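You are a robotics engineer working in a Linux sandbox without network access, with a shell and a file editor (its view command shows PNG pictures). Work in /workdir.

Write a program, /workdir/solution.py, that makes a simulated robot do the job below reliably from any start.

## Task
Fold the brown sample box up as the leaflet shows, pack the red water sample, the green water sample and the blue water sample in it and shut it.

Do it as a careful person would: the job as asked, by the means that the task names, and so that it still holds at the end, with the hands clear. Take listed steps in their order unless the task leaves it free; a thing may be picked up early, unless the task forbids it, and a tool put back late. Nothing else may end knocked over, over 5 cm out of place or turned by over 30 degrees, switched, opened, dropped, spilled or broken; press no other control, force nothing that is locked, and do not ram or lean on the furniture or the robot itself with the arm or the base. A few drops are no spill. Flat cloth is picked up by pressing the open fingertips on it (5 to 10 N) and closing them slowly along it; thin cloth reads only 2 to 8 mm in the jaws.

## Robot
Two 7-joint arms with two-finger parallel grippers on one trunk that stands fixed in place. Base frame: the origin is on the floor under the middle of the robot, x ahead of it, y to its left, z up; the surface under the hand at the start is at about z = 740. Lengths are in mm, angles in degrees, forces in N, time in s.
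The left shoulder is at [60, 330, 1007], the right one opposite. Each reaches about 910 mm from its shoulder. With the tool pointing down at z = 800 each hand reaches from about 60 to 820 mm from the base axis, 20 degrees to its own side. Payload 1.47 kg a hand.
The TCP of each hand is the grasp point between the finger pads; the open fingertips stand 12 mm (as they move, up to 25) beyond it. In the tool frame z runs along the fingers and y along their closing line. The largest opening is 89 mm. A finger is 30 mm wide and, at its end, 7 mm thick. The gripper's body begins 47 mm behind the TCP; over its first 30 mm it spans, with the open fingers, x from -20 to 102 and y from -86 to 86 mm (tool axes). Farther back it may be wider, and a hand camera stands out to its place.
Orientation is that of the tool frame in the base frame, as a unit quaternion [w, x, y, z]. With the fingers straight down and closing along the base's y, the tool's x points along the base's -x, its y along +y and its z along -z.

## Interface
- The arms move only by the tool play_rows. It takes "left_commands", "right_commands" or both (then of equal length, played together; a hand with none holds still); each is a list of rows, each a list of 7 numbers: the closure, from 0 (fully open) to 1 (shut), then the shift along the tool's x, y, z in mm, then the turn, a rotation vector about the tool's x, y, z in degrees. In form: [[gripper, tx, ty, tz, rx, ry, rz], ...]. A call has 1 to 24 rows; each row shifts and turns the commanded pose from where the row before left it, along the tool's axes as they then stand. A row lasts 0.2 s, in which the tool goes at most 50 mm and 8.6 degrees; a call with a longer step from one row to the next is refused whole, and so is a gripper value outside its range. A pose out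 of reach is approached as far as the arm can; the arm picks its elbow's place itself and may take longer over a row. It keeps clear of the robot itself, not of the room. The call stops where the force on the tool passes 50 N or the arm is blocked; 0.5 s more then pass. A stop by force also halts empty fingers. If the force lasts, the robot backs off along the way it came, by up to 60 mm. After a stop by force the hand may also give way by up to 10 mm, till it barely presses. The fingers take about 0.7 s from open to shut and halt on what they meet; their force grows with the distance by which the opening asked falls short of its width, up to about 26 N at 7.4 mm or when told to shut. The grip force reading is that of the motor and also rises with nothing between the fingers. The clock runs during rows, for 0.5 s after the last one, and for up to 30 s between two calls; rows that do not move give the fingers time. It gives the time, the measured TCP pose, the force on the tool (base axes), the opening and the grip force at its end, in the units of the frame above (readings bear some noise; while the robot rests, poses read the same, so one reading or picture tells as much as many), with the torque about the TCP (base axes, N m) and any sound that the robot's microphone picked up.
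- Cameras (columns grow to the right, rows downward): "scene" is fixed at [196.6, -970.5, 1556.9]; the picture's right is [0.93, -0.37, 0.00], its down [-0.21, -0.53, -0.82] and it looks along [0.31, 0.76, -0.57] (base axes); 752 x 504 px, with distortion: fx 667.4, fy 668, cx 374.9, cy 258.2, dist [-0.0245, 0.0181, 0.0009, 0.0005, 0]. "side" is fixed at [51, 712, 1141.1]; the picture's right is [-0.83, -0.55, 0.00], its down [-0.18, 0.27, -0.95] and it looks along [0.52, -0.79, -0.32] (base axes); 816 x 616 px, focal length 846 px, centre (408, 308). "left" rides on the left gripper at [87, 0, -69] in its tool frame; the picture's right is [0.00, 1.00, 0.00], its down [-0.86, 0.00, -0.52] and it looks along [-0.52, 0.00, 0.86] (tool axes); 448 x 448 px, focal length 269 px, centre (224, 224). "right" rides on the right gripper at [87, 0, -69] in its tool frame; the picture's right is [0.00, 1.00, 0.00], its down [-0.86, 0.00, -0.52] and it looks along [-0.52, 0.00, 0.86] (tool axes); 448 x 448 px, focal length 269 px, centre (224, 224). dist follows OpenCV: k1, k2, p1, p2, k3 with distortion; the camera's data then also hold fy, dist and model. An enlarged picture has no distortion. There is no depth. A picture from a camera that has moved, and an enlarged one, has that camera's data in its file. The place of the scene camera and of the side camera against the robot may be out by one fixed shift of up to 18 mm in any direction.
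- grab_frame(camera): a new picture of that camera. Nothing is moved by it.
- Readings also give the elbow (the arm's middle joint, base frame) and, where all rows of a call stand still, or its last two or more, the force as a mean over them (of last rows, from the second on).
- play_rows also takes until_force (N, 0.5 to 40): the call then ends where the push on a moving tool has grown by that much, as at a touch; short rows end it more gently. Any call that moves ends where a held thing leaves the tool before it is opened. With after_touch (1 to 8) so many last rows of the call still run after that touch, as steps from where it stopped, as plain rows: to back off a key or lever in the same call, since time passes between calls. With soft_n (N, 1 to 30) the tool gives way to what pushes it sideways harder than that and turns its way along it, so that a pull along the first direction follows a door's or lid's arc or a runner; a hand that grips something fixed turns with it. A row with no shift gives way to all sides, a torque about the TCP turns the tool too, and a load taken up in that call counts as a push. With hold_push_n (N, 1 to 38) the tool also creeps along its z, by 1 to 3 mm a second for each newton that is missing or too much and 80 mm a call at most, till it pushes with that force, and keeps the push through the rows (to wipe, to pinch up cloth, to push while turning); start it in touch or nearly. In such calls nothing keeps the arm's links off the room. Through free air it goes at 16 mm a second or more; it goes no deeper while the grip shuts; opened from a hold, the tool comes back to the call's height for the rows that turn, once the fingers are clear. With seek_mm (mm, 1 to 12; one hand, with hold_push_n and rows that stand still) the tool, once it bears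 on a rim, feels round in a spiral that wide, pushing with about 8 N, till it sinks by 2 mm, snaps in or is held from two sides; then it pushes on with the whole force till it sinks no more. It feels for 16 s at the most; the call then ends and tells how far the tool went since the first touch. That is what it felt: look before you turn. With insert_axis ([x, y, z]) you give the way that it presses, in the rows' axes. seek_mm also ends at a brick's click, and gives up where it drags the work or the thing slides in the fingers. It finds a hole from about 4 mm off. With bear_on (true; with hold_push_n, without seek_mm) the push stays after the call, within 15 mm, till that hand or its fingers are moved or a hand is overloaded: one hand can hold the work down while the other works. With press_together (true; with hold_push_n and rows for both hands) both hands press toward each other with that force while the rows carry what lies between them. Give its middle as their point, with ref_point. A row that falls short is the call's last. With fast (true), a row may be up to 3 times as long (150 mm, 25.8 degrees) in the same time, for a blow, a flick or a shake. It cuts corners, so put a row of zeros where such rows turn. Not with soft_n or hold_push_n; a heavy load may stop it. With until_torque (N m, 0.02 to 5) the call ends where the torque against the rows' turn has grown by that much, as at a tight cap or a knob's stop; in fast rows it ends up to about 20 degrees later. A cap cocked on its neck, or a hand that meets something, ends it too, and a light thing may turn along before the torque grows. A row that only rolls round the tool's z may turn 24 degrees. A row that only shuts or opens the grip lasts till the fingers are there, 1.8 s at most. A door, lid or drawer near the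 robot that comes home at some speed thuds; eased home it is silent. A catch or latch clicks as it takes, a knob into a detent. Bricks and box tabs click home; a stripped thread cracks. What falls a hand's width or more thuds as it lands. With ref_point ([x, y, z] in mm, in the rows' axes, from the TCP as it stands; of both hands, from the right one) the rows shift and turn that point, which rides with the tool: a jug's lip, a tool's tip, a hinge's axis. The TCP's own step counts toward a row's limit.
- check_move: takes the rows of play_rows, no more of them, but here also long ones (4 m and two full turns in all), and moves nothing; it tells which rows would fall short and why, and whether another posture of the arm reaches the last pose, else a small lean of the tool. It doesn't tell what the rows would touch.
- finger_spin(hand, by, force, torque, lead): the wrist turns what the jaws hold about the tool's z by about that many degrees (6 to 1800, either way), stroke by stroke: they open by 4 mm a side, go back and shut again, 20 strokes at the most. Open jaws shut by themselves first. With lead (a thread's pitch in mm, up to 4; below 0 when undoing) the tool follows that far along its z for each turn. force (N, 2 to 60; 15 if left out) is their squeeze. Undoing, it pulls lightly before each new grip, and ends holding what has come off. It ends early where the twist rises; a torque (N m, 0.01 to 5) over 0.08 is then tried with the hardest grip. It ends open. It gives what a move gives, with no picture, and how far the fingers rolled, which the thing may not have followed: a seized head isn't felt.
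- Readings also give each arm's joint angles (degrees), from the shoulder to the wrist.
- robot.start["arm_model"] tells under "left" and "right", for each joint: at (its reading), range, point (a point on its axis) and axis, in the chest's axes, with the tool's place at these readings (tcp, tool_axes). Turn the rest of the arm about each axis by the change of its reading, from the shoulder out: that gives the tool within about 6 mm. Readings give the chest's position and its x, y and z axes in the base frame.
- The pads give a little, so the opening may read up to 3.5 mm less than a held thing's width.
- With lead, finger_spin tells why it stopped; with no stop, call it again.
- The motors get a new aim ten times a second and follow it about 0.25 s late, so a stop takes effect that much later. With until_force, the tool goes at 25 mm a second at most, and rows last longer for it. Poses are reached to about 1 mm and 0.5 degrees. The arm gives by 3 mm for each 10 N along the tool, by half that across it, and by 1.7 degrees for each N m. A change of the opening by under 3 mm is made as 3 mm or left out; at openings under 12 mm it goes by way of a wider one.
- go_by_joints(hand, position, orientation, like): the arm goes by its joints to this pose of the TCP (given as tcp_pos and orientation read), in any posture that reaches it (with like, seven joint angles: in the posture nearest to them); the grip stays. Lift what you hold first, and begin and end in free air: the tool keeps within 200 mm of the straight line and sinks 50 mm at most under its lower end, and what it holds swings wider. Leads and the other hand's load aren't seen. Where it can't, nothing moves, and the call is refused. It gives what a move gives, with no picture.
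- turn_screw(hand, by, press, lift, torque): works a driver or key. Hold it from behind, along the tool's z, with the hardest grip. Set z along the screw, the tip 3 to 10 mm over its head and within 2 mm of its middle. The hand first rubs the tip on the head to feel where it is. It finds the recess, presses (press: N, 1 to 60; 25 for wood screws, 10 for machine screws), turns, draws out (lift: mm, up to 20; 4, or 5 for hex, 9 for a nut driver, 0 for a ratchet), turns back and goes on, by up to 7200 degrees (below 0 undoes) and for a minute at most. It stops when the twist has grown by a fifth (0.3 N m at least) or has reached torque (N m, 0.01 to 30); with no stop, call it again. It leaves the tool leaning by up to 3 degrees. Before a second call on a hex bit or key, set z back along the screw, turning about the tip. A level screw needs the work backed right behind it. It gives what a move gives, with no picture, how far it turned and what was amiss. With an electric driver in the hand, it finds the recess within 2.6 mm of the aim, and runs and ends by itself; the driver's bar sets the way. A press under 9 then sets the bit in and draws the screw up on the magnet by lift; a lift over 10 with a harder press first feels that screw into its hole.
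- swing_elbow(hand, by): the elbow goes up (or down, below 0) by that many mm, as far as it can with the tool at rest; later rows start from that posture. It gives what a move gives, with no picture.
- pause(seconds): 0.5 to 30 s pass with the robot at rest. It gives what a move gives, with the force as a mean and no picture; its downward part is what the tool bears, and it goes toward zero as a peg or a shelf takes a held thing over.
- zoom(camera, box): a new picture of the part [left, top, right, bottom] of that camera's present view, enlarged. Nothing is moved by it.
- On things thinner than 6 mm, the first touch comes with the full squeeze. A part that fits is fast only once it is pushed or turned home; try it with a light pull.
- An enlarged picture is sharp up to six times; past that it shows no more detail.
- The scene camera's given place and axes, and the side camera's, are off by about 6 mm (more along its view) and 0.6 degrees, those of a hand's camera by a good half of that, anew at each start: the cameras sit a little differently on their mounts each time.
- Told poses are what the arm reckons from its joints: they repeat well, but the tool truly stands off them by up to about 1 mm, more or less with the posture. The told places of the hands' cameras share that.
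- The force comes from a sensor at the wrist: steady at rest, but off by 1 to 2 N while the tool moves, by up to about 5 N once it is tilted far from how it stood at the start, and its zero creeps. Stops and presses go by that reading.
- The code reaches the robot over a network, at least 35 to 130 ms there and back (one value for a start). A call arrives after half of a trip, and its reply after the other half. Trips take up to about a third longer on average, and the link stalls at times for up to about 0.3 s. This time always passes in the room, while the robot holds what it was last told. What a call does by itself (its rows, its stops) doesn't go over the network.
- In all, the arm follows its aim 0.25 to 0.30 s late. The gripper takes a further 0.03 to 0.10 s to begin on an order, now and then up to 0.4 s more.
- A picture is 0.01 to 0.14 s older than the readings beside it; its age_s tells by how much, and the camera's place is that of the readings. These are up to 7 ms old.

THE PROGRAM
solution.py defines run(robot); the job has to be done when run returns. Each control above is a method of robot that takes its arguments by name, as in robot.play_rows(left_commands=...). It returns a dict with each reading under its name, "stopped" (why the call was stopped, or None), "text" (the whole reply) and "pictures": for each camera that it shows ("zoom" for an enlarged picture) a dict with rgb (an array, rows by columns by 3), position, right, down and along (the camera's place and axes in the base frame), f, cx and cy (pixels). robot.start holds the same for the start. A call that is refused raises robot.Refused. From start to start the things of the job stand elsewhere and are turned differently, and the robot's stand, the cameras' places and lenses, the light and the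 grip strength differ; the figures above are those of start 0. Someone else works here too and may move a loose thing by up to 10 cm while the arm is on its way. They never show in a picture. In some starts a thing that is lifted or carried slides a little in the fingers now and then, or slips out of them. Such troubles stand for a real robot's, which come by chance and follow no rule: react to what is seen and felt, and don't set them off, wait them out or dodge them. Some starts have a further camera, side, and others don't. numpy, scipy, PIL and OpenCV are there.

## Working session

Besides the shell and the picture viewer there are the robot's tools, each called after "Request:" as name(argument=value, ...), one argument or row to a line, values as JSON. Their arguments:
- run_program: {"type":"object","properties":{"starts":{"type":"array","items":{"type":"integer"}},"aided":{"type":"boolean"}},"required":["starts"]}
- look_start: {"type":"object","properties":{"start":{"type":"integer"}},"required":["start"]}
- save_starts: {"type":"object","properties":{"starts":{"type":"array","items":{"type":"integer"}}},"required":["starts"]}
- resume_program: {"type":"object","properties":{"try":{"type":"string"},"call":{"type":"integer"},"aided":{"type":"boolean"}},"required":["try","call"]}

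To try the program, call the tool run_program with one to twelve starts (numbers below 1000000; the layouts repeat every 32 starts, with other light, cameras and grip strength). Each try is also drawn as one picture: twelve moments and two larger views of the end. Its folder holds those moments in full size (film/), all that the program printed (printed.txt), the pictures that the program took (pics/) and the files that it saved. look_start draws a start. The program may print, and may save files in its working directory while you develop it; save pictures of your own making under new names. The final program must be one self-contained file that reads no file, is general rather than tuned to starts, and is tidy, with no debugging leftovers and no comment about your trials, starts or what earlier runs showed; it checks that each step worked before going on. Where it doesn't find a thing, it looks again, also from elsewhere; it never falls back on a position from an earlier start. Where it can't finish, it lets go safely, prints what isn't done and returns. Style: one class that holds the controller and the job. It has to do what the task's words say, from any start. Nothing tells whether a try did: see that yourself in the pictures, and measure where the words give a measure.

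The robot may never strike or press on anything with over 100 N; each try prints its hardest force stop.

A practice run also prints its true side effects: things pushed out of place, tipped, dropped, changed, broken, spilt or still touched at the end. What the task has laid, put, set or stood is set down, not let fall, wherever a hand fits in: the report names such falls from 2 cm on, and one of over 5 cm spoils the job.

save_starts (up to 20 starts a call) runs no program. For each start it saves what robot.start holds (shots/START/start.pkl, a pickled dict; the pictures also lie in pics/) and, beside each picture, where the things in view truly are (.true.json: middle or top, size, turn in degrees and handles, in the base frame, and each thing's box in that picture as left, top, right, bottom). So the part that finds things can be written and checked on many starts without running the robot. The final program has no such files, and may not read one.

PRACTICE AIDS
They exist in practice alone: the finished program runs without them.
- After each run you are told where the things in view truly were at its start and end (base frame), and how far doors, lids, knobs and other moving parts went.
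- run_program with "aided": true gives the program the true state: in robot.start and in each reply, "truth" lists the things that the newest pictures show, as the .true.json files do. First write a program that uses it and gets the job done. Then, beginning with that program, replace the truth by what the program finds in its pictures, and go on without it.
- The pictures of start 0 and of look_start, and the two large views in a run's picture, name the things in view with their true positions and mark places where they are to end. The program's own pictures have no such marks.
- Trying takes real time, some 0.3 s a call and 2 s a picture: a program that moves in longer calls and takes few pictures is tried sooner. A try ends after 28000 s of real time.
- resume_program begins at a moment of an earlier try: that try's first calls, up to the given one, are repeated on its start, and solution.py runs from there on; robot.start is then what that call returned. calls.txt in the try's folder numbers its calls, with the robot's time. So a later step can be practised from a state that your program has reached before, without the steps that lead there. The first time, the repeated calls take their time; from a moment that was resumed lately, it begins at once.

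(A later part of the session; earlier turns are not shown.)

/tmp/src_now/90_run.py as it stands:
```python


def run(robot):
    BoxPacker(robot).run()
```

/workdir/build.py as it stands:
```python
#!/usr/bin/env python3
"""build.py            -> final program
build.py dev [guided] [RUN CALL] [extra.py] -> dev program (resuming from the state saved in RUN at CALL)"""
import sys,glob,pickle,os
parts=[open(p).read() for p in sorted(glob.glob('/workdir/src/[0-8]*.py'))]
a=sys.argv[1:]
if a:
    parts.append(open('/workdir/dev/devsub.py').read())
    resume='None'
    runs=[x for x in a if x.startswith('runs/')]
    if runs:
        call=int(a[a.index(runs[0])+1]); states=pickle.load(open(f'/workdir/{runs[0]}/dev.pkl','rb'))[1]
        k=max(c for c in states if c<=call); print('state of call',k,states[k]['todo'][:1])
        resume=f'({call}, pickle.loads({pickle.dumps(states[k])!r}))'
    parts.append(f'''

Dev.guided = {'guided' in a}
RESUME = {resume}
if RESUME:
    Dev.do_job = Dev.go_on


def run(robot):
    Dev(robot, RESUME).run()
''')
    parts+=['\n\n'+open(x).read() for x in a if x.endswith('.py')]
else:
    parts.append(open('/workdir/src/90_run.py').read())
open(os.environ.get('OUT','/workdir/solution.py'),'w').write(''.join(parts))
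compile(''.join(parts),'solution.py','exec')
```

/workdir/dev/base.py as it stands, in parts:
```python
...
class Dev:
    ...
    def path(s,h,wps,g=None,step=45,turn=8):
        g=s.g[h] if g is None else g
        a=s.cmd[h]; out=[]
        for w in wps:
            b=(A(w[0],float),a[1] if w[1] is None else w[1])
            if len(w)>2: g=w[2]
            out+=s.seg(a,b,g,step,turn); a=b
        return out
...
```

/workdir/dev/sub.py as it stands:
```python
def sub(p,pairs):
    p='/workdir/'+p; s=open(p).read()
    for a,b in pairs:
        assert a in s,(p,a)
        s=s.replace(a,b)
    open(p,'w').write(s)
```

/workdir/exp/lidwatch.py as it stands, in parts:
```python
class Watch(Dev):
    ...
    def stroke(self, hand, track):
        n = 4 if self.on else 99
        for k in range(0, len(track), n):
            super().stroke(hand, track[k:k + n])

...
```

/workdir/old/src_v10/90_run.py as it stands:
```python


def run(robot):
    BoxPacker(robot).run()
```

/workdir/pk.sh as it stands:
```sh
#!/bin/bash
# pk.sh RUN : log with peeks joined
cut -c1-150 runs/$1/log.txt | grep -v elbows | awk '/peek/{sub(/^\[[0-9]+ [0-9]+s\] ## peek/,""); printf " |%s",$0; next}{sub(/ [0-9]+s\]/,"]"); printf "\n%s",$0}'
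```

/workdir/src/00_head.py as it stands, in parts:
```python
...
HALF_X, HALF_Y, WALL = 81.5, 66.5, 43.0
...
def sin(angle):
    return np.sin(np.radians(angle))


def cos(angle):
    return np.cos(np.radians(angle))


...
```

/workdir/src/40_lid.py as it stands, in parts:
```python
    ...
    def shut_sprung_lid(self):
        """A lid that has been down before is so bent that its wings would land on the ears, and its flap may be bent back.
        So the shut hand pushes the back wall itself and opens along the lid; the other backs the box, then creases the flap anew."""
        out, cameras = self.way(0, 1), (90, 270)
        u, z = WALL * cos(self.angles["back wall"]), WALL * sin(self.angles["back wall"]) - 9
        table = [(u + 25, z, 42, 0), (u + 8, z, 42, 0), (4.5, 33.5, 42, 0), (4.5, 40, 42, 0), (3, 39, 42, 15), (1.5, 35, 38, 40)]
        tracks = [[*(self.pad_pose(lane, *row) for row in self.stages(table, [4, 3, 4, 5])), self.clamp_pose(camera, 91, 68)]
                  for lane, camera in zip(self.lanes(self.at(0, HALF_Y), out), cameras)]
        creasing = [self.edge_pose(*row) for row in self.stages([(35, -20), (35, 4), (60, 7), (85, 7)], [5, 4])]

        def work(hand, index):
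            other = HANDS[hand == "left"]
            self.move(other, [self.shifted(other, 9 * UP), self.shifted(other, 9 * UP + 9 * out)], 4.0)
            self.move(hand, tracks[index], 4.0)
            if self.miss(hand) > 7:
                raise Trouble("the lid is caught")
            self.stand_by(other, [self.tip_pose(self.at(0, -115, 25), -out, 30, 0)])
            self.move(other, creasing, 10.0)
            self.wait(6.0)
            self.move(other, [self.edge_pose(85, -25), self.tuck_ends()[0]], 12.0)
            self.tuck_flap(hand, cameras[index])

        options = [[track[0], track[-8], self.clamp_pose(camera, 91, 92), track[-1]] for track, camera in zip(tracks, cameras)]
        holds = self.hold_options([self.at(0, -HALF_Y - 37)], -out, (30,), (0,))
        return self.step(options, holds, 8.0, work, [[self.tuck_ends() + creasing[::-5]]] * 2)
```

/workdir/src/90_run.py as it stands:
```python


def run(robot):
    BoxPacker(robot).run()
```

```bash
cd /workdir && ./pk.sh 071_start3075 | grep -v 'w 88.8' | grep -E 'peek|\||##' | grep -vE 'agreement|hover|UNTW' | sed -E 's/ e \[[^]]*\]//; s/ w [0-9. ]+g [0-9.]+//'
```

```text
[524] ####  fold the lid
[528] ## pair 16 left 1 right 0
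[530]  4 l tip [  1.6 118.1 104. ] F [-0.1 -0.2  0.9] | D=51 L=51 F=32 r 3,17 g 7,17 b 3,17 f -68,23 b 79,18
[533]  3 l tip [  1.7 118.5  25.7] F [ 0.  -0.2  1. ] | D=51 L=51 F=32 r 3,17 g 7,17 b 3,17 f -68,23 b 79,18
[536]  4 r tip [  0.7 -87.2  13.5] F [-0.1 -0.2 -0.1] | D=51 L=51 F=32 r 3,17 g 7,17 b 3,17 f -68,23 b 79,18
[539]  2 r tip [  0.9 -81.2  13.6] F [-0.3 -1.1 -0.5] | D=51 L=51 F=32 r 3,17 g 7,17 b 4,17 f -66,23 b 80,18
[542]  4 l tip [  1.9 108.8  24.9] F [ 0.1 -0.   1. ] | D=51 L=51 F=32 r 3,17 g 7,17 b 4,17 f -66,23 b 80,18
[545]  4 l tip [ 2.3 94.6 27.9] F [-0.3  1.3  2.4] | D=57 L=51 F=32 r 3,17 g 7,17 b 3,17 f -66,23 b 78,20
[548]  4 l tip [ 2.5 79.5 32.2] F [0.7 2.  3.7] | D=78 L=51 F=32 r 3,17 g 7,17 b 3,17 f -66,23 b 71,23
[551]  4 l tip [ 1.8 71.8 37.7] F [-0.1  1.4  0.2] | D=88 L=51 F=32 r 3,20 g 7,20 b 4,20 f -66,23 b 67,28
[554]  4 l tip [ 2.1 65.6 44.1] F [0.3 2.8 0.7] | D=91 L=51 F=32 r 3,23 g 7,23 b 3,23 f -68,23 b 65,35
[557]  4 l tip [ 2.1 57.3 47.4] F [0.2 3.5 1.2] | D=91 L=52 F=32 r 1,26 g 5,27 b 2,26 f -69,23 b 63,41
[560]  4 l tip [ 2.9 47.3 49.2] F [0.2 3.8 1.8] | D=91 L=57 F=32 r -0,33 g 3,34 b 0,33 f -70,23 b 60,53
[563]  4 l tip [ 2.5 35.3 51.6] F [-0.1  3.2  0.9] | D=91 L=74 F=41 r -7,28 g -3,29 b -11,27 f -68,23 b 63,48
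[566]  1 l tip [ 1.6 31.3 51.7] F [0.4 0.9 0.7] | D=90 L=69 F=40 r -7,17 g -2,17 b -10,17 f -66,23 b 67,23
[569]  4 r tip [   0.2 -119.6   67.3] F [-0.4 -0.  -0.7] | D=88 L=72 F=40 r -8,17 g -2,17 b -11,17 f -66,23 b 67,23
[572]  1 r tip [   0.6 -128.3   85.5] F [-0.3 -0.2 -0.6] | D=87 L=72 F=40 r -8,17 g -2,17 b -11,17 f -66,23 b 68,23
[575]  4 r tip [  -0.1 -113.3   76.7] F [-0.2 -0.1 -0.7] | D=86 L=73 F=40 r -8,17 g -2,17 b -11,17 f -66,23 b 68,23
[578]  4 r tip [ -0.  -97.5  77.2] F [-0.7 -0.4 -0.7] | D=86 L=73 F=40 r -8,17 g -2,17 b -11,17 f -66,23 b 68,23
[581]  4 r tip [  0.4 -90.3  68.1] F [-0.  -3.6 -0.5] | D=84 L=75 F=54 r -8,17 g -3,17 b -11,17 f -67,23 b 68,23
[584]  4 r tip [  0.  -81.6  58.8] F [-0.  -4.2 -0.6] | D=84 L=74 F=74 r -8,17 g -2,17 b -11,17 f -66,23 b 68,23
[587]  3 r tip [  0.3 -73.7  53.4] F [ 0.1 -4.3 -0.3] | D=84 L=74 F=88 r -8,17 g -2,17 b -11,17 f -67,23 b 68,23
[591] ## STOP stopped in row 4 (left hand): the held thing left the tool; the commanded pose is now the measured one | D=85 L=75 F=47 r -10,17 g -5,17 b -13,17 f -70,23 b 66,23
[594]  1 r tip [  -0.1 -110.7   62.5] F [-0.1 -0.6 -0.5] | D=85 L=75 F=47 r -10,17 g -5,17 b -13,17 f -70,23 b 66,23
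[597]  3 r tip [  -0.4 -129.2   85.7] F [-0.8 -0.8 -0.1] | D=85 L=75 F=47 r -10,17 g -5,17 b -14,17 f -70,23 b 65,23
[600]  3 r tip [ -0.2 -88.3  85.4] F [-0.3 -0.2 -0.3] | D=85 L=75 F=47 r -10,17 g -5,17 b -14,17 f -70,23 b 65,23
[603]  4 r tip [  0.2 -79.2  70.6] F [ 0.2 -2.3  0.4] | D=85 L=75 F=62 r -9,17 g -4,17 b -13,17 f -69,23 b 66,23
[606]  4 r tip [ -0.5 -72.3  65.2] F [ 0.3 -3.5  0.8] | D=85 L=75 F=84 r -8,17 g -3,17 b -12,17 f -68,23 b 67,23
[609]  4 r tip [ -0.3 -63.3  63.1] F [ 0.6 -5.3 -0.5] | D=85 L=75 F=104 r -7,17 g -2,17 b -11,17 f -67,23 b 68,23
[612]  1 r tip [ -0.5 -64.6  57.9] F [ 0.1 -3.8 -0.6] | D=85 L=77 F=106 r -8,17 g -3,17 b -12,17 f -68,23 b 68,23
[615]  1 r tip [ -0.7 -65.7  52.8] F [ 0.1 -3.8 -0.7] | D=85 L=79 F=106 r -8,17 g -3,17 b -12,17 f -68,23 b 67,23
[618]  1 r tip [ -0.2 -66.8  48.1] F [-0.4 -3.5 -0.6] | D=86 L=81 F=106 r -8,17 g -3,17 b -12,17 f -68,23 b 68,24
[621]  4 r tip [ -0.6 -80.7  51.1] F [-0.6 -0.4 -0.7] | D=86 L=81 F=91 r -11,17 g -6,17 b -15,17 f -71,23 b 65,23
[624]  4 r tip [  -0.2 -110.9   90.7] F [-0.2 -0.6 -0.7] | D=86 L=81 F=91 r -11,17 g -6,17 b -15,17 f -71,23 b 65,23
[627]  4 l tip [ 2.  26.3 42.8] F [0.3 0.1 1.5] | D=87 L=89 F=90 r -12,17 g -6,17 b -16,17 f -71,23 b 64,23
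[630]  4 l tip [ 2.2 25.2 36.7] F [1.6 0.8 2.6] | D=87 L=96 F=84 r -12,17 g -7,17 b -16,17 f -72,23 b 63,23
[634]  4 l tip [ 1.6 31.6 59.5] F [ 0.1 -0.4  0.3] | D=87 L=96 F=84 r -12,17 g -7,17 b -16,17 f -72,23 b 63,23
[637]  4 l tip [ 1.1 33.8 91. ] F [ 0.2 -0.1  0.4] | D=87 L=96 F=84 r -12,17 g -7,17 b -16,17 f -72,23 b 63,23
[640]  2 l tip [  1.1  34.9 106.3] F [ 0.4 -0.2  0.5] | D=87 L=96 F=84 r -12,17 g -7,17 b -16,17 f -72,23 b 63,23
[643]  3 r tip [  -0.4 -110.6  203.6] F [-0.5 -0.8 -0.7] | D=87 L=96 F=84 r -12,17 g -7,17 b -16,17 f -72,23 b 63,23
[649] ## check1 0.37  at [456.2 -58.7] -31.1 D=89 L=89
[651] ## END []
```

```bash
cd /workdir && cat > /tmp/p.py <<'EOF'
import sys; sys.path.insert(0,'dev')
from sub import sub
sub('src/40_lid.py',[('''        u, z = WALL * cos(self.angles["back wall"]), WALL * sin(self.angles["back wall"]) - 9
        table = [(u + 25, z, 42, 0), (u + 8, z, 42, 0), (4.5, 33.5, 42, 0), (4.5, 40, 42, 0), (3, 39, 42, 15), (1.5, 35, 38, 40)]
''','''        arc = [(WALL * cos(back) + 2, WALL * sin(back) - 1.5, 42, 0) for back in np.linspace(self.angles["back wall"], 92, 4)]
        table = [np.add(arc[0], (22, 6, 0, 0)), *arc, (2.5, 38.5, 42, 15), (1.5, 35, 38, 40)]
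'''),("So the shut hand pushes the back wall itself and opens along the lid;","So the shut hand pushes at the lid's crease and opens along the lid;")])
EOF
python3 /tmp/p.py && sed -i 's/n = 4 if self.on else 99/n = 3 if self.on and self.aim[self.last_choice.holder][0][2] < self.table + 45 else 99/' exp/lidwatch.py && python3 build.py dev runs/064_start3075 523 exp/lidwatch.py
```

```text
state of call 523 ['lid']
```

Request:
resume_program(
  try="runs/064_start3075",
  call=523,
  aided=true,
)

```text
start 3075: the program ran to its end; ended at 1005 s after 103 calls; force stops 0; side effects: none; picture: runs/072_start3075/film.png
truly, at the start (base frame, mm): brown sample box middle [411.0, -29.0, 741.0], turned -90.0 degrees; red water sample middle [525.0, -215.0, 754.0], turned 37.0 degrees; brown sample box inside top [412.0, -29.0, 743.0], turned -90.0 degrees; green water sample middle [722.0, -172.0, 754.0], turned 161.0 degrees; blue water sample middle [650.0, 210.0, 754.0], turned 4.0 degrees; brown sample box right back ear middle [498.0, -132.0, 741.0], turned to 0.0 degrees (shut 90.0, open 0.0); brown sample box left lid wing middle [585.0, 64.0, 741.0], turned to 0.0 degrees (shut 90.0, open 0.0); brown sample box left back ear middle [498.0, 74.0, 741.0], turned to 0.0 degrees (shut 90.0, open 0.0); brown sample box right side middle [411.0, -132.0, 741.0], turned to 0.0 degrees (shut 90.0, open 0.0); brown sample box right lid wing middle [585.0, -122.0, 741.0], turned to 0.0 degrees (shut 90.0, open 0.0); brown sample box lid middle [582.0, -29.0, 741.0], turned to -0.0 degrees (shut 90.0, open 0.0); brown sample box left side middle [411.0, 74.0, 741.0], turned to 0.0 degrees (shut 90.0, open 0.0); brown sample box right front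 ear middle [320.0, -132.0, 741.0], turned to -0.0 degrees (shut 90.0, open 0.0); brown sample box back wall middle [499.0, -29.0, 741.0], turned to -0.0 degrees (shut 90.0, open 0.0); brown sample box lid flap middle [660.0, -29.0, 741.0], turned to 0.0 degrees (shut 90.0, open 0.0); brown sample box front wall middle [322.0, -29.0, 741.0], turned to -0.0 degrees (shut 90.0, open 0.0)
truly, at the end (base frame, mm): red water sample middle [416.0, -34.0, 757.0], turned 59.0 degrees; green water sample middle [460.0, -54.0, 757.0], turned -120.0 degrees; brown sample box wall top middle [424.0, -114.0, 785.0], turned to 78.2 degrees (shut 90.0, open 0.0); brown sample box front wall middle [423.0, -117.0, 763.0], turned to 89.5 degrees (shut 90.0, open 0.0); brown sample box inner wall middle [426.0, -111.0, 765.0], turned to 100.8 degrees (shut 90.0, open 0.0); brown sample box lid flap middle [429.0, -107.0, 761.0], turned to 83.5 degrees (shut 90.0, open 0.0); brown sample box lid middle [461.0, -54.0, 781.0], turned to 95.8 degrees (shut 90.0, open 0.0)
truly, parts that move: brown sample box right back ear turns from 90 (shut) to 0 (open) degrees: 0 at the start, 0 to 90 on the way, 89.4 at the end; brown sample box left lid wing turns from 90 (shut) to 0 (open) degrees: 0 at the start, 0 to 90 on the way, 89.9 at the end; brown sample box left back ear turns from 90 (shut) to 0 (open) degrees: 0 at the start, 0 to 90 on the way, 89.4 at the end; brown sample box right side turns from 90 (shut) to 0 (open) degrees: 0 at the start, 0 to 90.7 on the way, 90.6 at the end; brown sample box right lid wing turns from 90 (shut) to 0 (open) degrees: 0 at the start, 0 to 94 on the way, 92.9 at the end; brown sample box lid turns from 90 (shut) to 0 (open) degrees: -0 at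 the start, -0 to 95.8 on the way, 95.8 at the end; brown sample box left side turns from 90 (shut) to 0 (open) degrees: 0 at the start, 0 to 91.6 on the way, 91.6 at the end; brown sample box right front ear turns from 90 (shut) to 0 (open) degrees: -0 at the start, -0 to 89.8 on the way, 89.6 at the end
The box is folded, packed and shut.
```

```bash
cd /workdir && ./pk.sh 072_start3075 | grep -v 'w 88.8' | grep -E 'peek|\||##' | grep -vE 'agreement|hover|UNTW' | sed -E 's/ e \[[^]]*\]//; s/ g [0-9.]+ \|/|/'
```

```text
[524] ####  fold the lid
[528] ## pair 16 left 1 right 0
[530]  3 l tip [  0.1 116.6 122.4] F [ 0.2 -0.2  1. ] w 0.0 0.0| D=51 L=51 F=32 r 3,17 g 7,17 b 3,17 f -68,23 b 79,18
[533]  3 l tip [  1.3 117.5  38.4] F [0.2 0.  1.1] w 0.0 0.0| D=51 L=51 F=32 r 3,17 g 7,17 b 3,17 f -68,23 b 79,18
[536]  3 r tip [  0.7 -89.9  13.2] F [-0.4 -0.5 -0.8] w 0.0 0.0| D=51 L=51 F=32 r 3,17 g 7,17 b 3,17 f -68,23 b 79,18
[539]  3 r tip [  1.  -81.   13.3] F [-0.3 -1.4  0. ] w 0.0 0.0| D=51 L=51 F=32 r 4,17 g 8,17 b 4,17 f -66,23 b 80,18
[542]  3 l tip [  0.9 110.3  36.6] F [ 0.1 -0.2  0.9] w 0.0 0.0| D=51 L=51 F=32 r 4,17 g 8,17 b 4,17 f -66,23 b 80,18
[545]  3 l tip [ 1.  99.6 33. ] F [0.  0.  0.9] w 0.0 0.0| D=51 L=51 F=32 r 4,17 g 8,17 b 4,17 f -66,23 b 80,18
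[548]  3 l tip [ 1.5 91.3 36.9] F [-0.6  2.3  3.7] w 0.0 0.0| D=61 L=51 F=32 r 3,17 g 8,17 b 3,17 f -67,23 b 77,20
[551]  3 l tip [ 1.2 80.9 39.2] F [0.3 1.6 1. ] w 0.0 0.0| D=77 L=51 F=32 r 4,17 g 8,17 b 4,17 f -66,23 b 71,23
[554]  3 l tip [ 1.2 71.6 40.5] F [-0.3  1.6  1.2] w 0.0 0.0| D=90 L=51 F=32 r 4,17 g 8,17 b 4,17 f -66,23 b 66,23
[557]  3 l tip [ 0.9 65.9 42.2] F [0.1 2.  0.3] w 10.4 10.0| D=91 L=51 F=32 r 2,18 g 7,18 b 3,18 f -67,23 b 66,24
[560]  3 l tip [ 2.2 61.2 45.4] F [0.3 2.6 0.7] w 26.5 25.0| D=91 L=51 F=32 r 3,21 g 7,21 b 2,21 f -69,23 b 65,31
[563]  3 l tip [ 1.4 55.1 46.7] F [0.1 3.1 0.7] w 41.2 40.0| D=91 L=51 F=32 r 1,25 g 5,26 b 2,25 f -69,23 b 64,39
[566]  3 l tip [ 1.5 46.6 48.1] F [ 0.1  2.5 -0.5] w 59.6 56.9| D=90 L=56 F=32 r 0,25 g 5,25 b 2,25 f -68,23 b 65,38
[569]  3 l tip [ 1.7 37.  49.8] F [0.3 0.2 1. ] w 73.6 73.8| D=90 L=70 F=32 r 1,17 g 6,17 b 2,17 f -66,23 b 67,23
[572]  2 l tip [ 0.9 31.9 51.5] F [0.1 0.8 1.2] w 84.8 85.0| D=88 L=72 F=32 r 1,17 g 5,17 b 2,17 f -66,23 b 67,23
[575]  3 r tip [   0.5 -110.8   48.5] F [ 0.1 -0.6 -0.8] w 0.0 0.0| D=87 L=72 F=32 r 1,17 g 5,17 b 2,17 f -66,23 b 68,23
[578]  2 r tip [   0.4 -129.4   84.7] F [-0.3 -0.9 -0.8] w 0.0 0.0| D=87 L=73 F=32 r 1,17 g 5,17 b 2,17 f -66,23 b 68,23
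[581] 19 r tip [  0.2 -74.2  53. ] F [ 0.1 -4.3 -0.5] w 0.0 0.0| D=84 L=73 F=83 r 2,17 g 7,17 b 3,17 f -66,23 b 70,23
[585] ## STOP stopped in row 4 (left hand): the held thing left the tool; the commanded pose is now the measured one | D=86 L=74 F=42 r 0,17 g 5,17 b 1,17 f -67,23 b 68,23
[588]  3 r tip [   0.1 -128.9   85. ] F [-0.8 -0.7 -0.6] w 0.0 0.0| D=86 L=75 F=42 r 0,17 g 5,17 b 1,17 f -68,23 b 67,23
[591]  3 r tip [ -0.1 -88.7  85.5] F [-0.2 -0.5 -0.4] w 0.0 0.0| D=85 L=75 F=42 r 0,17 g 5,17 b 1,17 f -68,23 b 68,23
[594] 12 r tip [  0.  -63.4  63.4] F [ 0.1 -5.3  0.6] w 0.0 0.0| D=85 L=76 F=99 r 3,17 g 8,17 b 3,17 f -65,23 b 71,23
[597]  1 r tip [  0.  -65.   58.5] F [-0.2 -4.1 -0.1] w 0.0 0.0| D=85 L=78 F=99 r 3,17 g 8,17 b 3,17 f -65,23 b 70,23
[600]  1 r tip [  0.1 -66.   53.7] F [-0.6 -4.2 -0.4] w 0.0 0.0| D=85 L=80 F=99 r 2,17 g 7,17 b 2,17 f -66,23 b 70,23
[603]  1 r tip [ -0.2 -67.1  48.2] F [-0.5 -3.7  0. ] w 0.0 0.0| D=86 L=82 F=98 r 1,17 g 8,17 b 3,17 f -66,23 b 69,23
[606]  4 r tip [  0.  -80.1  51.5] F [-0.3 -0.3 -0.4] w 0.0 0.0| D=86 L=82 F=91 r -1,17 g 4,17 b -0,17 f -69,23 b 67,23
[609]  4 r tip [  -0.2 -111.2   90.9] F [-0.2 -0.6 -0.7] w 0.0 0.0| D=86 L=82 F=91 r -1,17 g 4,17 b -0,17 f -69,23 b 67,23
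[612]  8 l tip [ 1.2 26.3 36.7] F [0.  0.  1.7] w 84.8 85.0| D=87 L=96 F=84 r -2,17 g 3,17 b -2,17 f -70,23 b 64,23
[616] 10 l tip [  1.1  35.7 106.5] F [ 0.5 -0.2  0.2] w 84.8 85.0| D=87 L=96 F=84 r -2,17 g 3,17 b -2,17 f -70,23 b 64,23
[619]  3 r tip [  -0.3 -110.7  204. ] F [-0.3 -1.  -0.7] w 0.0 0.0| D=87 L=96 F=84 r -2,17 g 3,17 b -2,17 f -70,23 b 64,23
[624] ## check1 0.38  at [457.  -57.9] -30.8 D=89 L=97
[626] ## END []
```

```bash
cd /workdir && cat > /tmp/p.py <<'EOF'
import sys; sys.path.insert(0,'dev')
from sub import sub
sub('src/40_lid.py',[("(WALL * cos(back) + 2, WALL * sin(back) - 1.5, 42, 0)","(WALL * cos(back) + 1, WALL * sin(back) + 2.5, 42, 0)"),
("(2.5, 38.5, 42, 15), (1.5, 35, 38, 40)","(2.5, 41, 42, 15), (1.5, 36, 38, 40)")])
EOF
python3 /tmp/p.py && python3 build.py dev runs/064_start3075 523 exp/lidwatch.py
```

```text
state of call 523 ['lid']
```

Request:
resume_program(
  try="runs/064_start3075",
  call=523,
  aided=true,
)

```text
start 3075: the program ran to its end; ended at 1006 s after 103 calls; force stops 0; side effects: none; picture: runs/073_start3075/film.png
truly, at the start (base frame, mm): brown sample box middle [411.0, -29.0, 741.0], turned -90.0 degrees; red water sample middle [525.0, -215.0, 754.0], turned 37.0 degrees; brown sample box inside top [412.0, -29.0, 743.0], turned -90.0 degrees; green water sample middle [722.0, -172.0, 754.0], turned 161.0 degrees; blue water sample middle [650.0, 210.0, 754.0], turned 4.0 degrees; brown sample box right back ear middle [498.0, -132.0, 741.0], turned to 0.0 degrees (shut 90.0, open 0.0); brown sample box left lid wing middle [585.0, 64.0, 741.0], turned to 0.0 degrees (shut 90.0, open 0.0); brown sample box left back ear middle [498.0, 74.0, 741.0], turned to 0.0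 degrees (shut 90.0, open 0.0); brown sample box right side middle [411.0, -132.0, 741.0], turned to 0.0 degrees (shut 90.0, open 0.0); brown sample box right lid wing middle [585.0, -122.0, 741.0], turned to 0.0 degrees (shut 90.0, open 0.0); brown sample box lid middle [582.0, -29.0, 741.0], turned to -0.0 degrees (shut 90.0, open 0.0); brown sample box left side middle [411.0, 74.0, 741.0], turned to 0.0 degrees (shut 90.0, open 0.0); brown sample box right front ear middle [320.0, -132.0, 741.0], turned to -0.0 degrees (shut 90.0, open 0.0); brown sample box back wall middle [499.0, -29.0, 741.0], turned to -0.0 degrees (shut 90.0, open 0.0); brown sample box lid flap middle [660.0, -29.0, 741.0], turned to 0.0 degrees (shut 90.0, open 0.0); brown sample box front wall middle [322.0, -29.0, 741.0], turned to -0.0 degrees (shut 90.0, open 0.0)
truly, at the end (base frame, mm): red water sample middle [416.0, -32.0, 757.0], turned 59.0 degrees; green water sample middle [459.0, -52.0, 757.0], turned -120.0 degrees; brown sample box wall top middle [423.0, -114.0, 785.0], turned to 78.5 degrees (shut 90.0, open 0.0); brown sample box front wall middle [422.0, -117.0, 763.0], turned to 89.5 degrees (shut 90.0, open 0.0); brown sample box inner wall middle [425.0, -111.0, 765.0], turned to 100.5 degrees (shut 90.0, open 0.0); brown sample box lid flap middle [428.0, -107.0, 763.0], turned to 84.3 degrees (shut 90.0, open 0.0); brown sample box lid middle [459.0, -53.0, 782.0], turned to 95.0 degrees (shut 90.0, open 0.0)
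truly, parts that move: brown sample box right back ear turns from 90 (shut) to 0 (open) degrees: 0 at the start, 0 to 90 on the way, 89.4 at the end; brown sample box left lid wing turns from 90 (shut) to 0 (open) degrees: 0 at the start, 0 to 90 on the way, 89.9 at the end; brown sample box left back ear turns from 90 (shut) to 0 (open) degrees: 0 at the start, 0 to 90 on the way, 89.4 at the end; brown sample box right side turns from 90 (shut) to 0 (open) degrees: 0 at the start, 0 to 90.7 on the way, 90.6 at the end; brown sample box right lid wing turns from 90 (shut) to 0 (open) degrees: 0 at the start, 0 to 94 on the way, 93.1 at the end; brown sample box lid turns from 90 (shut) to 0 (open) degrees: -0 at the start, -0 to 95 on the way, 95 at the end; brown sample box left side turns from 90 (shut) to 0 (open) degrees: 0 at the start, 0 to 91.6 on the way, 91.6 at the end; brown sample box right front ear turns from 90 (shut) to 0 (open) degrees: -0 at the start, -0 to 89.6 on the way, 89.6 at the end
The box is folded, packed and shut.
```

```bash
cd /workdir && r=$(ls runs | tail -1); echo $r; ./pk.sh $r | grep -v 'w 88.8' | grep -E 'peek|\||##' | grep -vE 'agreement|hover|UNTW' | sed -E 's/ e \[[^]]*\]//; s/ g [0-9.]+ \|/|/'
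```

```text
073_start3075
[524] ####  fold the lid
[528] ## pair 16 left 1 right 0
[530]  3 l tip [ -0.1 116.4 124.5] F [ 0.1 -0.2  1. ] w 0.0 0.0| D=51 L=51 F=32 r 2,17 g 6,17 b 3,17 f -68,23 b 79,18
[533]  3 l tip [  1.7 116.8  43.4] F [ 0.1 -0.1  0.9] w 0.0 0.0| D=51 L=51 F=32 r 2,17 g 6,17 b 3,17 f -68,23 b 79,18
[536]  3 r tip [  0.7 -90.3  13.4] F [-0.3 -0.4 -0.4] w 0.0 0.0| D=51 L=51 F=32 r 2,17 g 6,17 b 3,17 f -68,23 b 79,18
[539]  3 r tip [  0.3 -81.8  13.1] F [ 0.1 -1.1 -0.4] w 0.0 0.0| D=51 L=51 F=32 r 3,17 g 7,17 b 3,17 f -67,23 b 80,18
[542]  3 l tip [  1.4 108.8  40.6] F [ 0.1 -0.1  1. ] w 0.0 0.0| D=51 L=51 F=32 r 3,17 g 7,17 b 3,17 f -67,23 b 80,18
[545]  3 l tip [ 1.5 97.8 38.2] F [-0.1  0.1  0.8] w 0.0 0.0| D=51 L=51 F=32 r 3,17 g 7,17 b 3,17 f -67,23 b 80,18
[548]  3 l tip [ 2.1 89.  41.1] F [0.7 1.5 2.5] w 0.0 0.0| D=62 L=51 F=32 r 2,17 g 7,17 b 3,17 f -67,23 b 76,21
[551]  3 l tip [ 1.7 80.1 44. ] F [-0.4  1.3  1.2] w 0.0 0.0| D=74 L=51 F=32 r 2,17 g 6,17 b 3,17 f -68,23 b 72,22
[554]  3 l tip [ 1.7 71.  45.8] F [0.9 1.6 1.8] w 0.0 0.0| D=85 L=51 F=32 r 2,17 g 7,17 b 3,17 f -68,23 b 68,23
[557]  3 l tip [ 2.4 65.2 45.8] F [0.7 1.5 1.3] w 9.7 10.0| D=90 L=52 F=32 r 2,17 g 7,17 b 3,17 f -68,23 b 66,23
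[560]  3 l tip [ 1.2 60.4 46.9] F [1.3 0.6 2.4] w 25.2 25.0| D=88 L=62 F=32 r 3,17 g 7,17 b 3,17 f -67,23 b 66,23
[563]  3 l tip [ 0.7 53.4 47.7] F [0.3 1.1 1.4] w 39.6 40.0| D=90 L=64 F=32 r 2,17 g 7,17 b 3,17 f -67,23 b 66,23
[566]  3 l tip [ 1.3 44.3 47.2] F [-0.3  0.5  1.4] w 56.8 56.9| D=90 L=68 F=32 r 3,17 g 7,17 b 3,17 f -67,23 b 66,23
[569]  3 l tip [ 1.2 36.3 49.6] F [0.7 0.4 1.3] w 74.3 73.8| D=88 L=71 F=32 r 3,17 g 7,17 b 3,17 f -67,23 b 67,23
[572]  2 l tip [ 1.4 31.8 51.8] F [0.3 0.2 1.4] w 84.8 85.0| D=88 L=72 F=32 r 3,17 g 7,17 b 3,17 f -67,23 b 67,23
[575]  3 r tip [   0.1 -111.4   48.9] F [-0.2 -0.5 -0.8] w 0.0 0.0| D=87 L=73 F=32 r 3,17 g 7,17 b 3,17 f -67,23 b 67,23
[578]  2 r tip [  -0.2 -129.7   85.2] F [-0.2 -0.2 -0.7] w 0.0 0.0| D=87 L=73 F=32 r 3,17 g 7,17 b 3,17 f -67,23 b 67,23
[581] 19 r tip [  0.1 -74.7  53.2] F [ 0.5 -4.8 -0.2] w 0.0 0.0| D=84 L=74 F=84 r 3,17 g 8,17 b 5,17 f -67,23 b 70,23
[585] ## STOP stopped in row 4 (left hand): the held thing left the tool; the commanded pose is now the measured one | D=86 L=74 F=43 r 2,17 g 7,17 b 2,17 f -68,23 b 67,23
[588]  3 r tip [  -0.5 -129.1   84.9] F [-0.3 -0.4 -0.1] w 0.0 0.0| D=85 L=74 F=43 r 2,17 g 7,17 b 2,17 f -69,23 b 67,23
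[591]  3 r tip [ -0.5 -89.   85.5] F [ 0.3 -0.7 -0.2] w 0.0 0.0| D=85 L=74 F=43 r 2,17 g 7,17 b 2,17 f -69,23 b 67,23
[594] 12 r tip [  0.  -63.6  62.6] F [-0.2 -5.   0.1] w 0.0 0.0| D=85 L=76 F=100 r 4,17 g 9,17 b 5,17 f -66,23 b 70,23
[597]  1 r tip [ -0.3 -64.9  57.7] F [-0.3 -4.7  0.3] w 0.0 0.0| D=85 L=78 F=101 r 4,17 g 9,17 b 4,17 f -66,23 b 70,23
[600]  1 r tip [ -0.4 -65.7  52.8] F [-0.2 -4.2 -0.3] w 0.0 0.0| D=85 L=79 F=102 r 4,17 g 8,17 b 4,17 f -66,23 b 69,23
[603]  1 r tip [ -0.4 -66.8  47.2] F [-0.  -3.6  0.1] w 0.0 0.0| D=86 L=82 F=100 r 4,17 g 8,17 b 4,17 f -66,23 b 69,23
[606]  4 r tip [  0.4 -81.   51.1] F [-0.3 -0.7 -0.6] w 0.0 0.0| D=86 L=82 F=91 r 1,17 g 5,17 b 1,17 f -69,23 b 66,23
[609]  4 r tip [  -0.3 -111.3   90.8] F [-0.3 -0.7 -0.8] w 0.0 0.0| D=86 L=82 F=91 r 1,17 g 5,17 b 1,17 f -69,23 b 66,23
[612]  8 l tip [ 1.5 26.2 37.5] F [0.  0.1 3.6] w 85.3 85.0| D=87 L=95 F=84 r -1,17 g 4,17 b -0,17 f -71,23 b 64,23
[616] 10 l tip [  1.3  36.1 107. ] F [ 0.2 -0.1  0.3] w 84.8 85.0| D=87 L=95 F=84 r -1,17 g 4,17 b -0,17 f -71,23 b 64,23
[619]  3 r tip [  -0.5 -111.5  203.3] F [-0.5 -0.5 -0.7] w 0.0 0.0| D=87 L=95 F=84 r -1,17 g 4,17 b -0,17 f -71,23 b 64,23
[624] ## check1 0.38  at [455.3 -57.8] -30.4 D=88 L=90
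[626] ## END []
```

```bash
cd /workdir; ls; ls old; wc -l src/*; cat build.py
```

```text
brief.sh
build.py
detail.sh
dev
exp
last.sh
mk.sh
old
pics
pk.sh
pr.sh
runs
shots
solution.py
src
start0
sum.sh
truth.py
src_v1
src_v10
src_v2
src_v3
src_v4
src_v5
src_v6
src_v7
src_v8
src_v9
   226 src/00_head.py
   390 src/10_arms.py
    56 src/20_box.py
   331 src/25_see.py
   266 src/30_fold.py
   150 src/40_lid.py
   131 src/50_samples.py
   107 src/60_place.py
   184 src/70_job.py
     4 src/90_run.py
  1845 total
#!/usr/bin/env python3
"""build.py            -> final program
build.py dev [guided] [RUN CALL] [extra.py] -> dev program (resuming from the state saved in RUN at CALL)"""
import sys,glob,pickle,os
parts=[open(p).read() for p in sorted(glob.glob('/workdir/src/[0-8]*.py'))]
a=sys.argv[1:]
if a:
    parts.append(open('/workdir/dev/devsub.py').read())
    resume='None'
    runs=[x for x in a if x.startswith('runs/')]
    if runs:
        call=int(a[a.index(runs[0])+1]); states=pickle.load(open(f'/workdir/{runs[0]}/dev.pkl','rb'))[1]
        k=max(c for c in states if c<=call); print('state of call',k,states[k]['todo'][:1])
        resume=f'({call}, pickle.loads({pickle.dumps(states[k])!r}))'
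    parts.append(f'''

Dev.guided = {'guided' in a}
RESUME = {resume}
if RESUME:
    Dev.do_job = Dev.go_on


def run(robot):
    Dev(robot, RESUME).run()
''')
    parts+=['\n\n'+open(x).read() for x in a if x.endswith('.py')]
else:
    parts.append(open('/workdir/src/90_run.py').read())
open(os.environ.get('OUT','/workdir/solution.py'),'w').write(''.join(parts))
compile(''.join(parts),'solution.py','exec')
```

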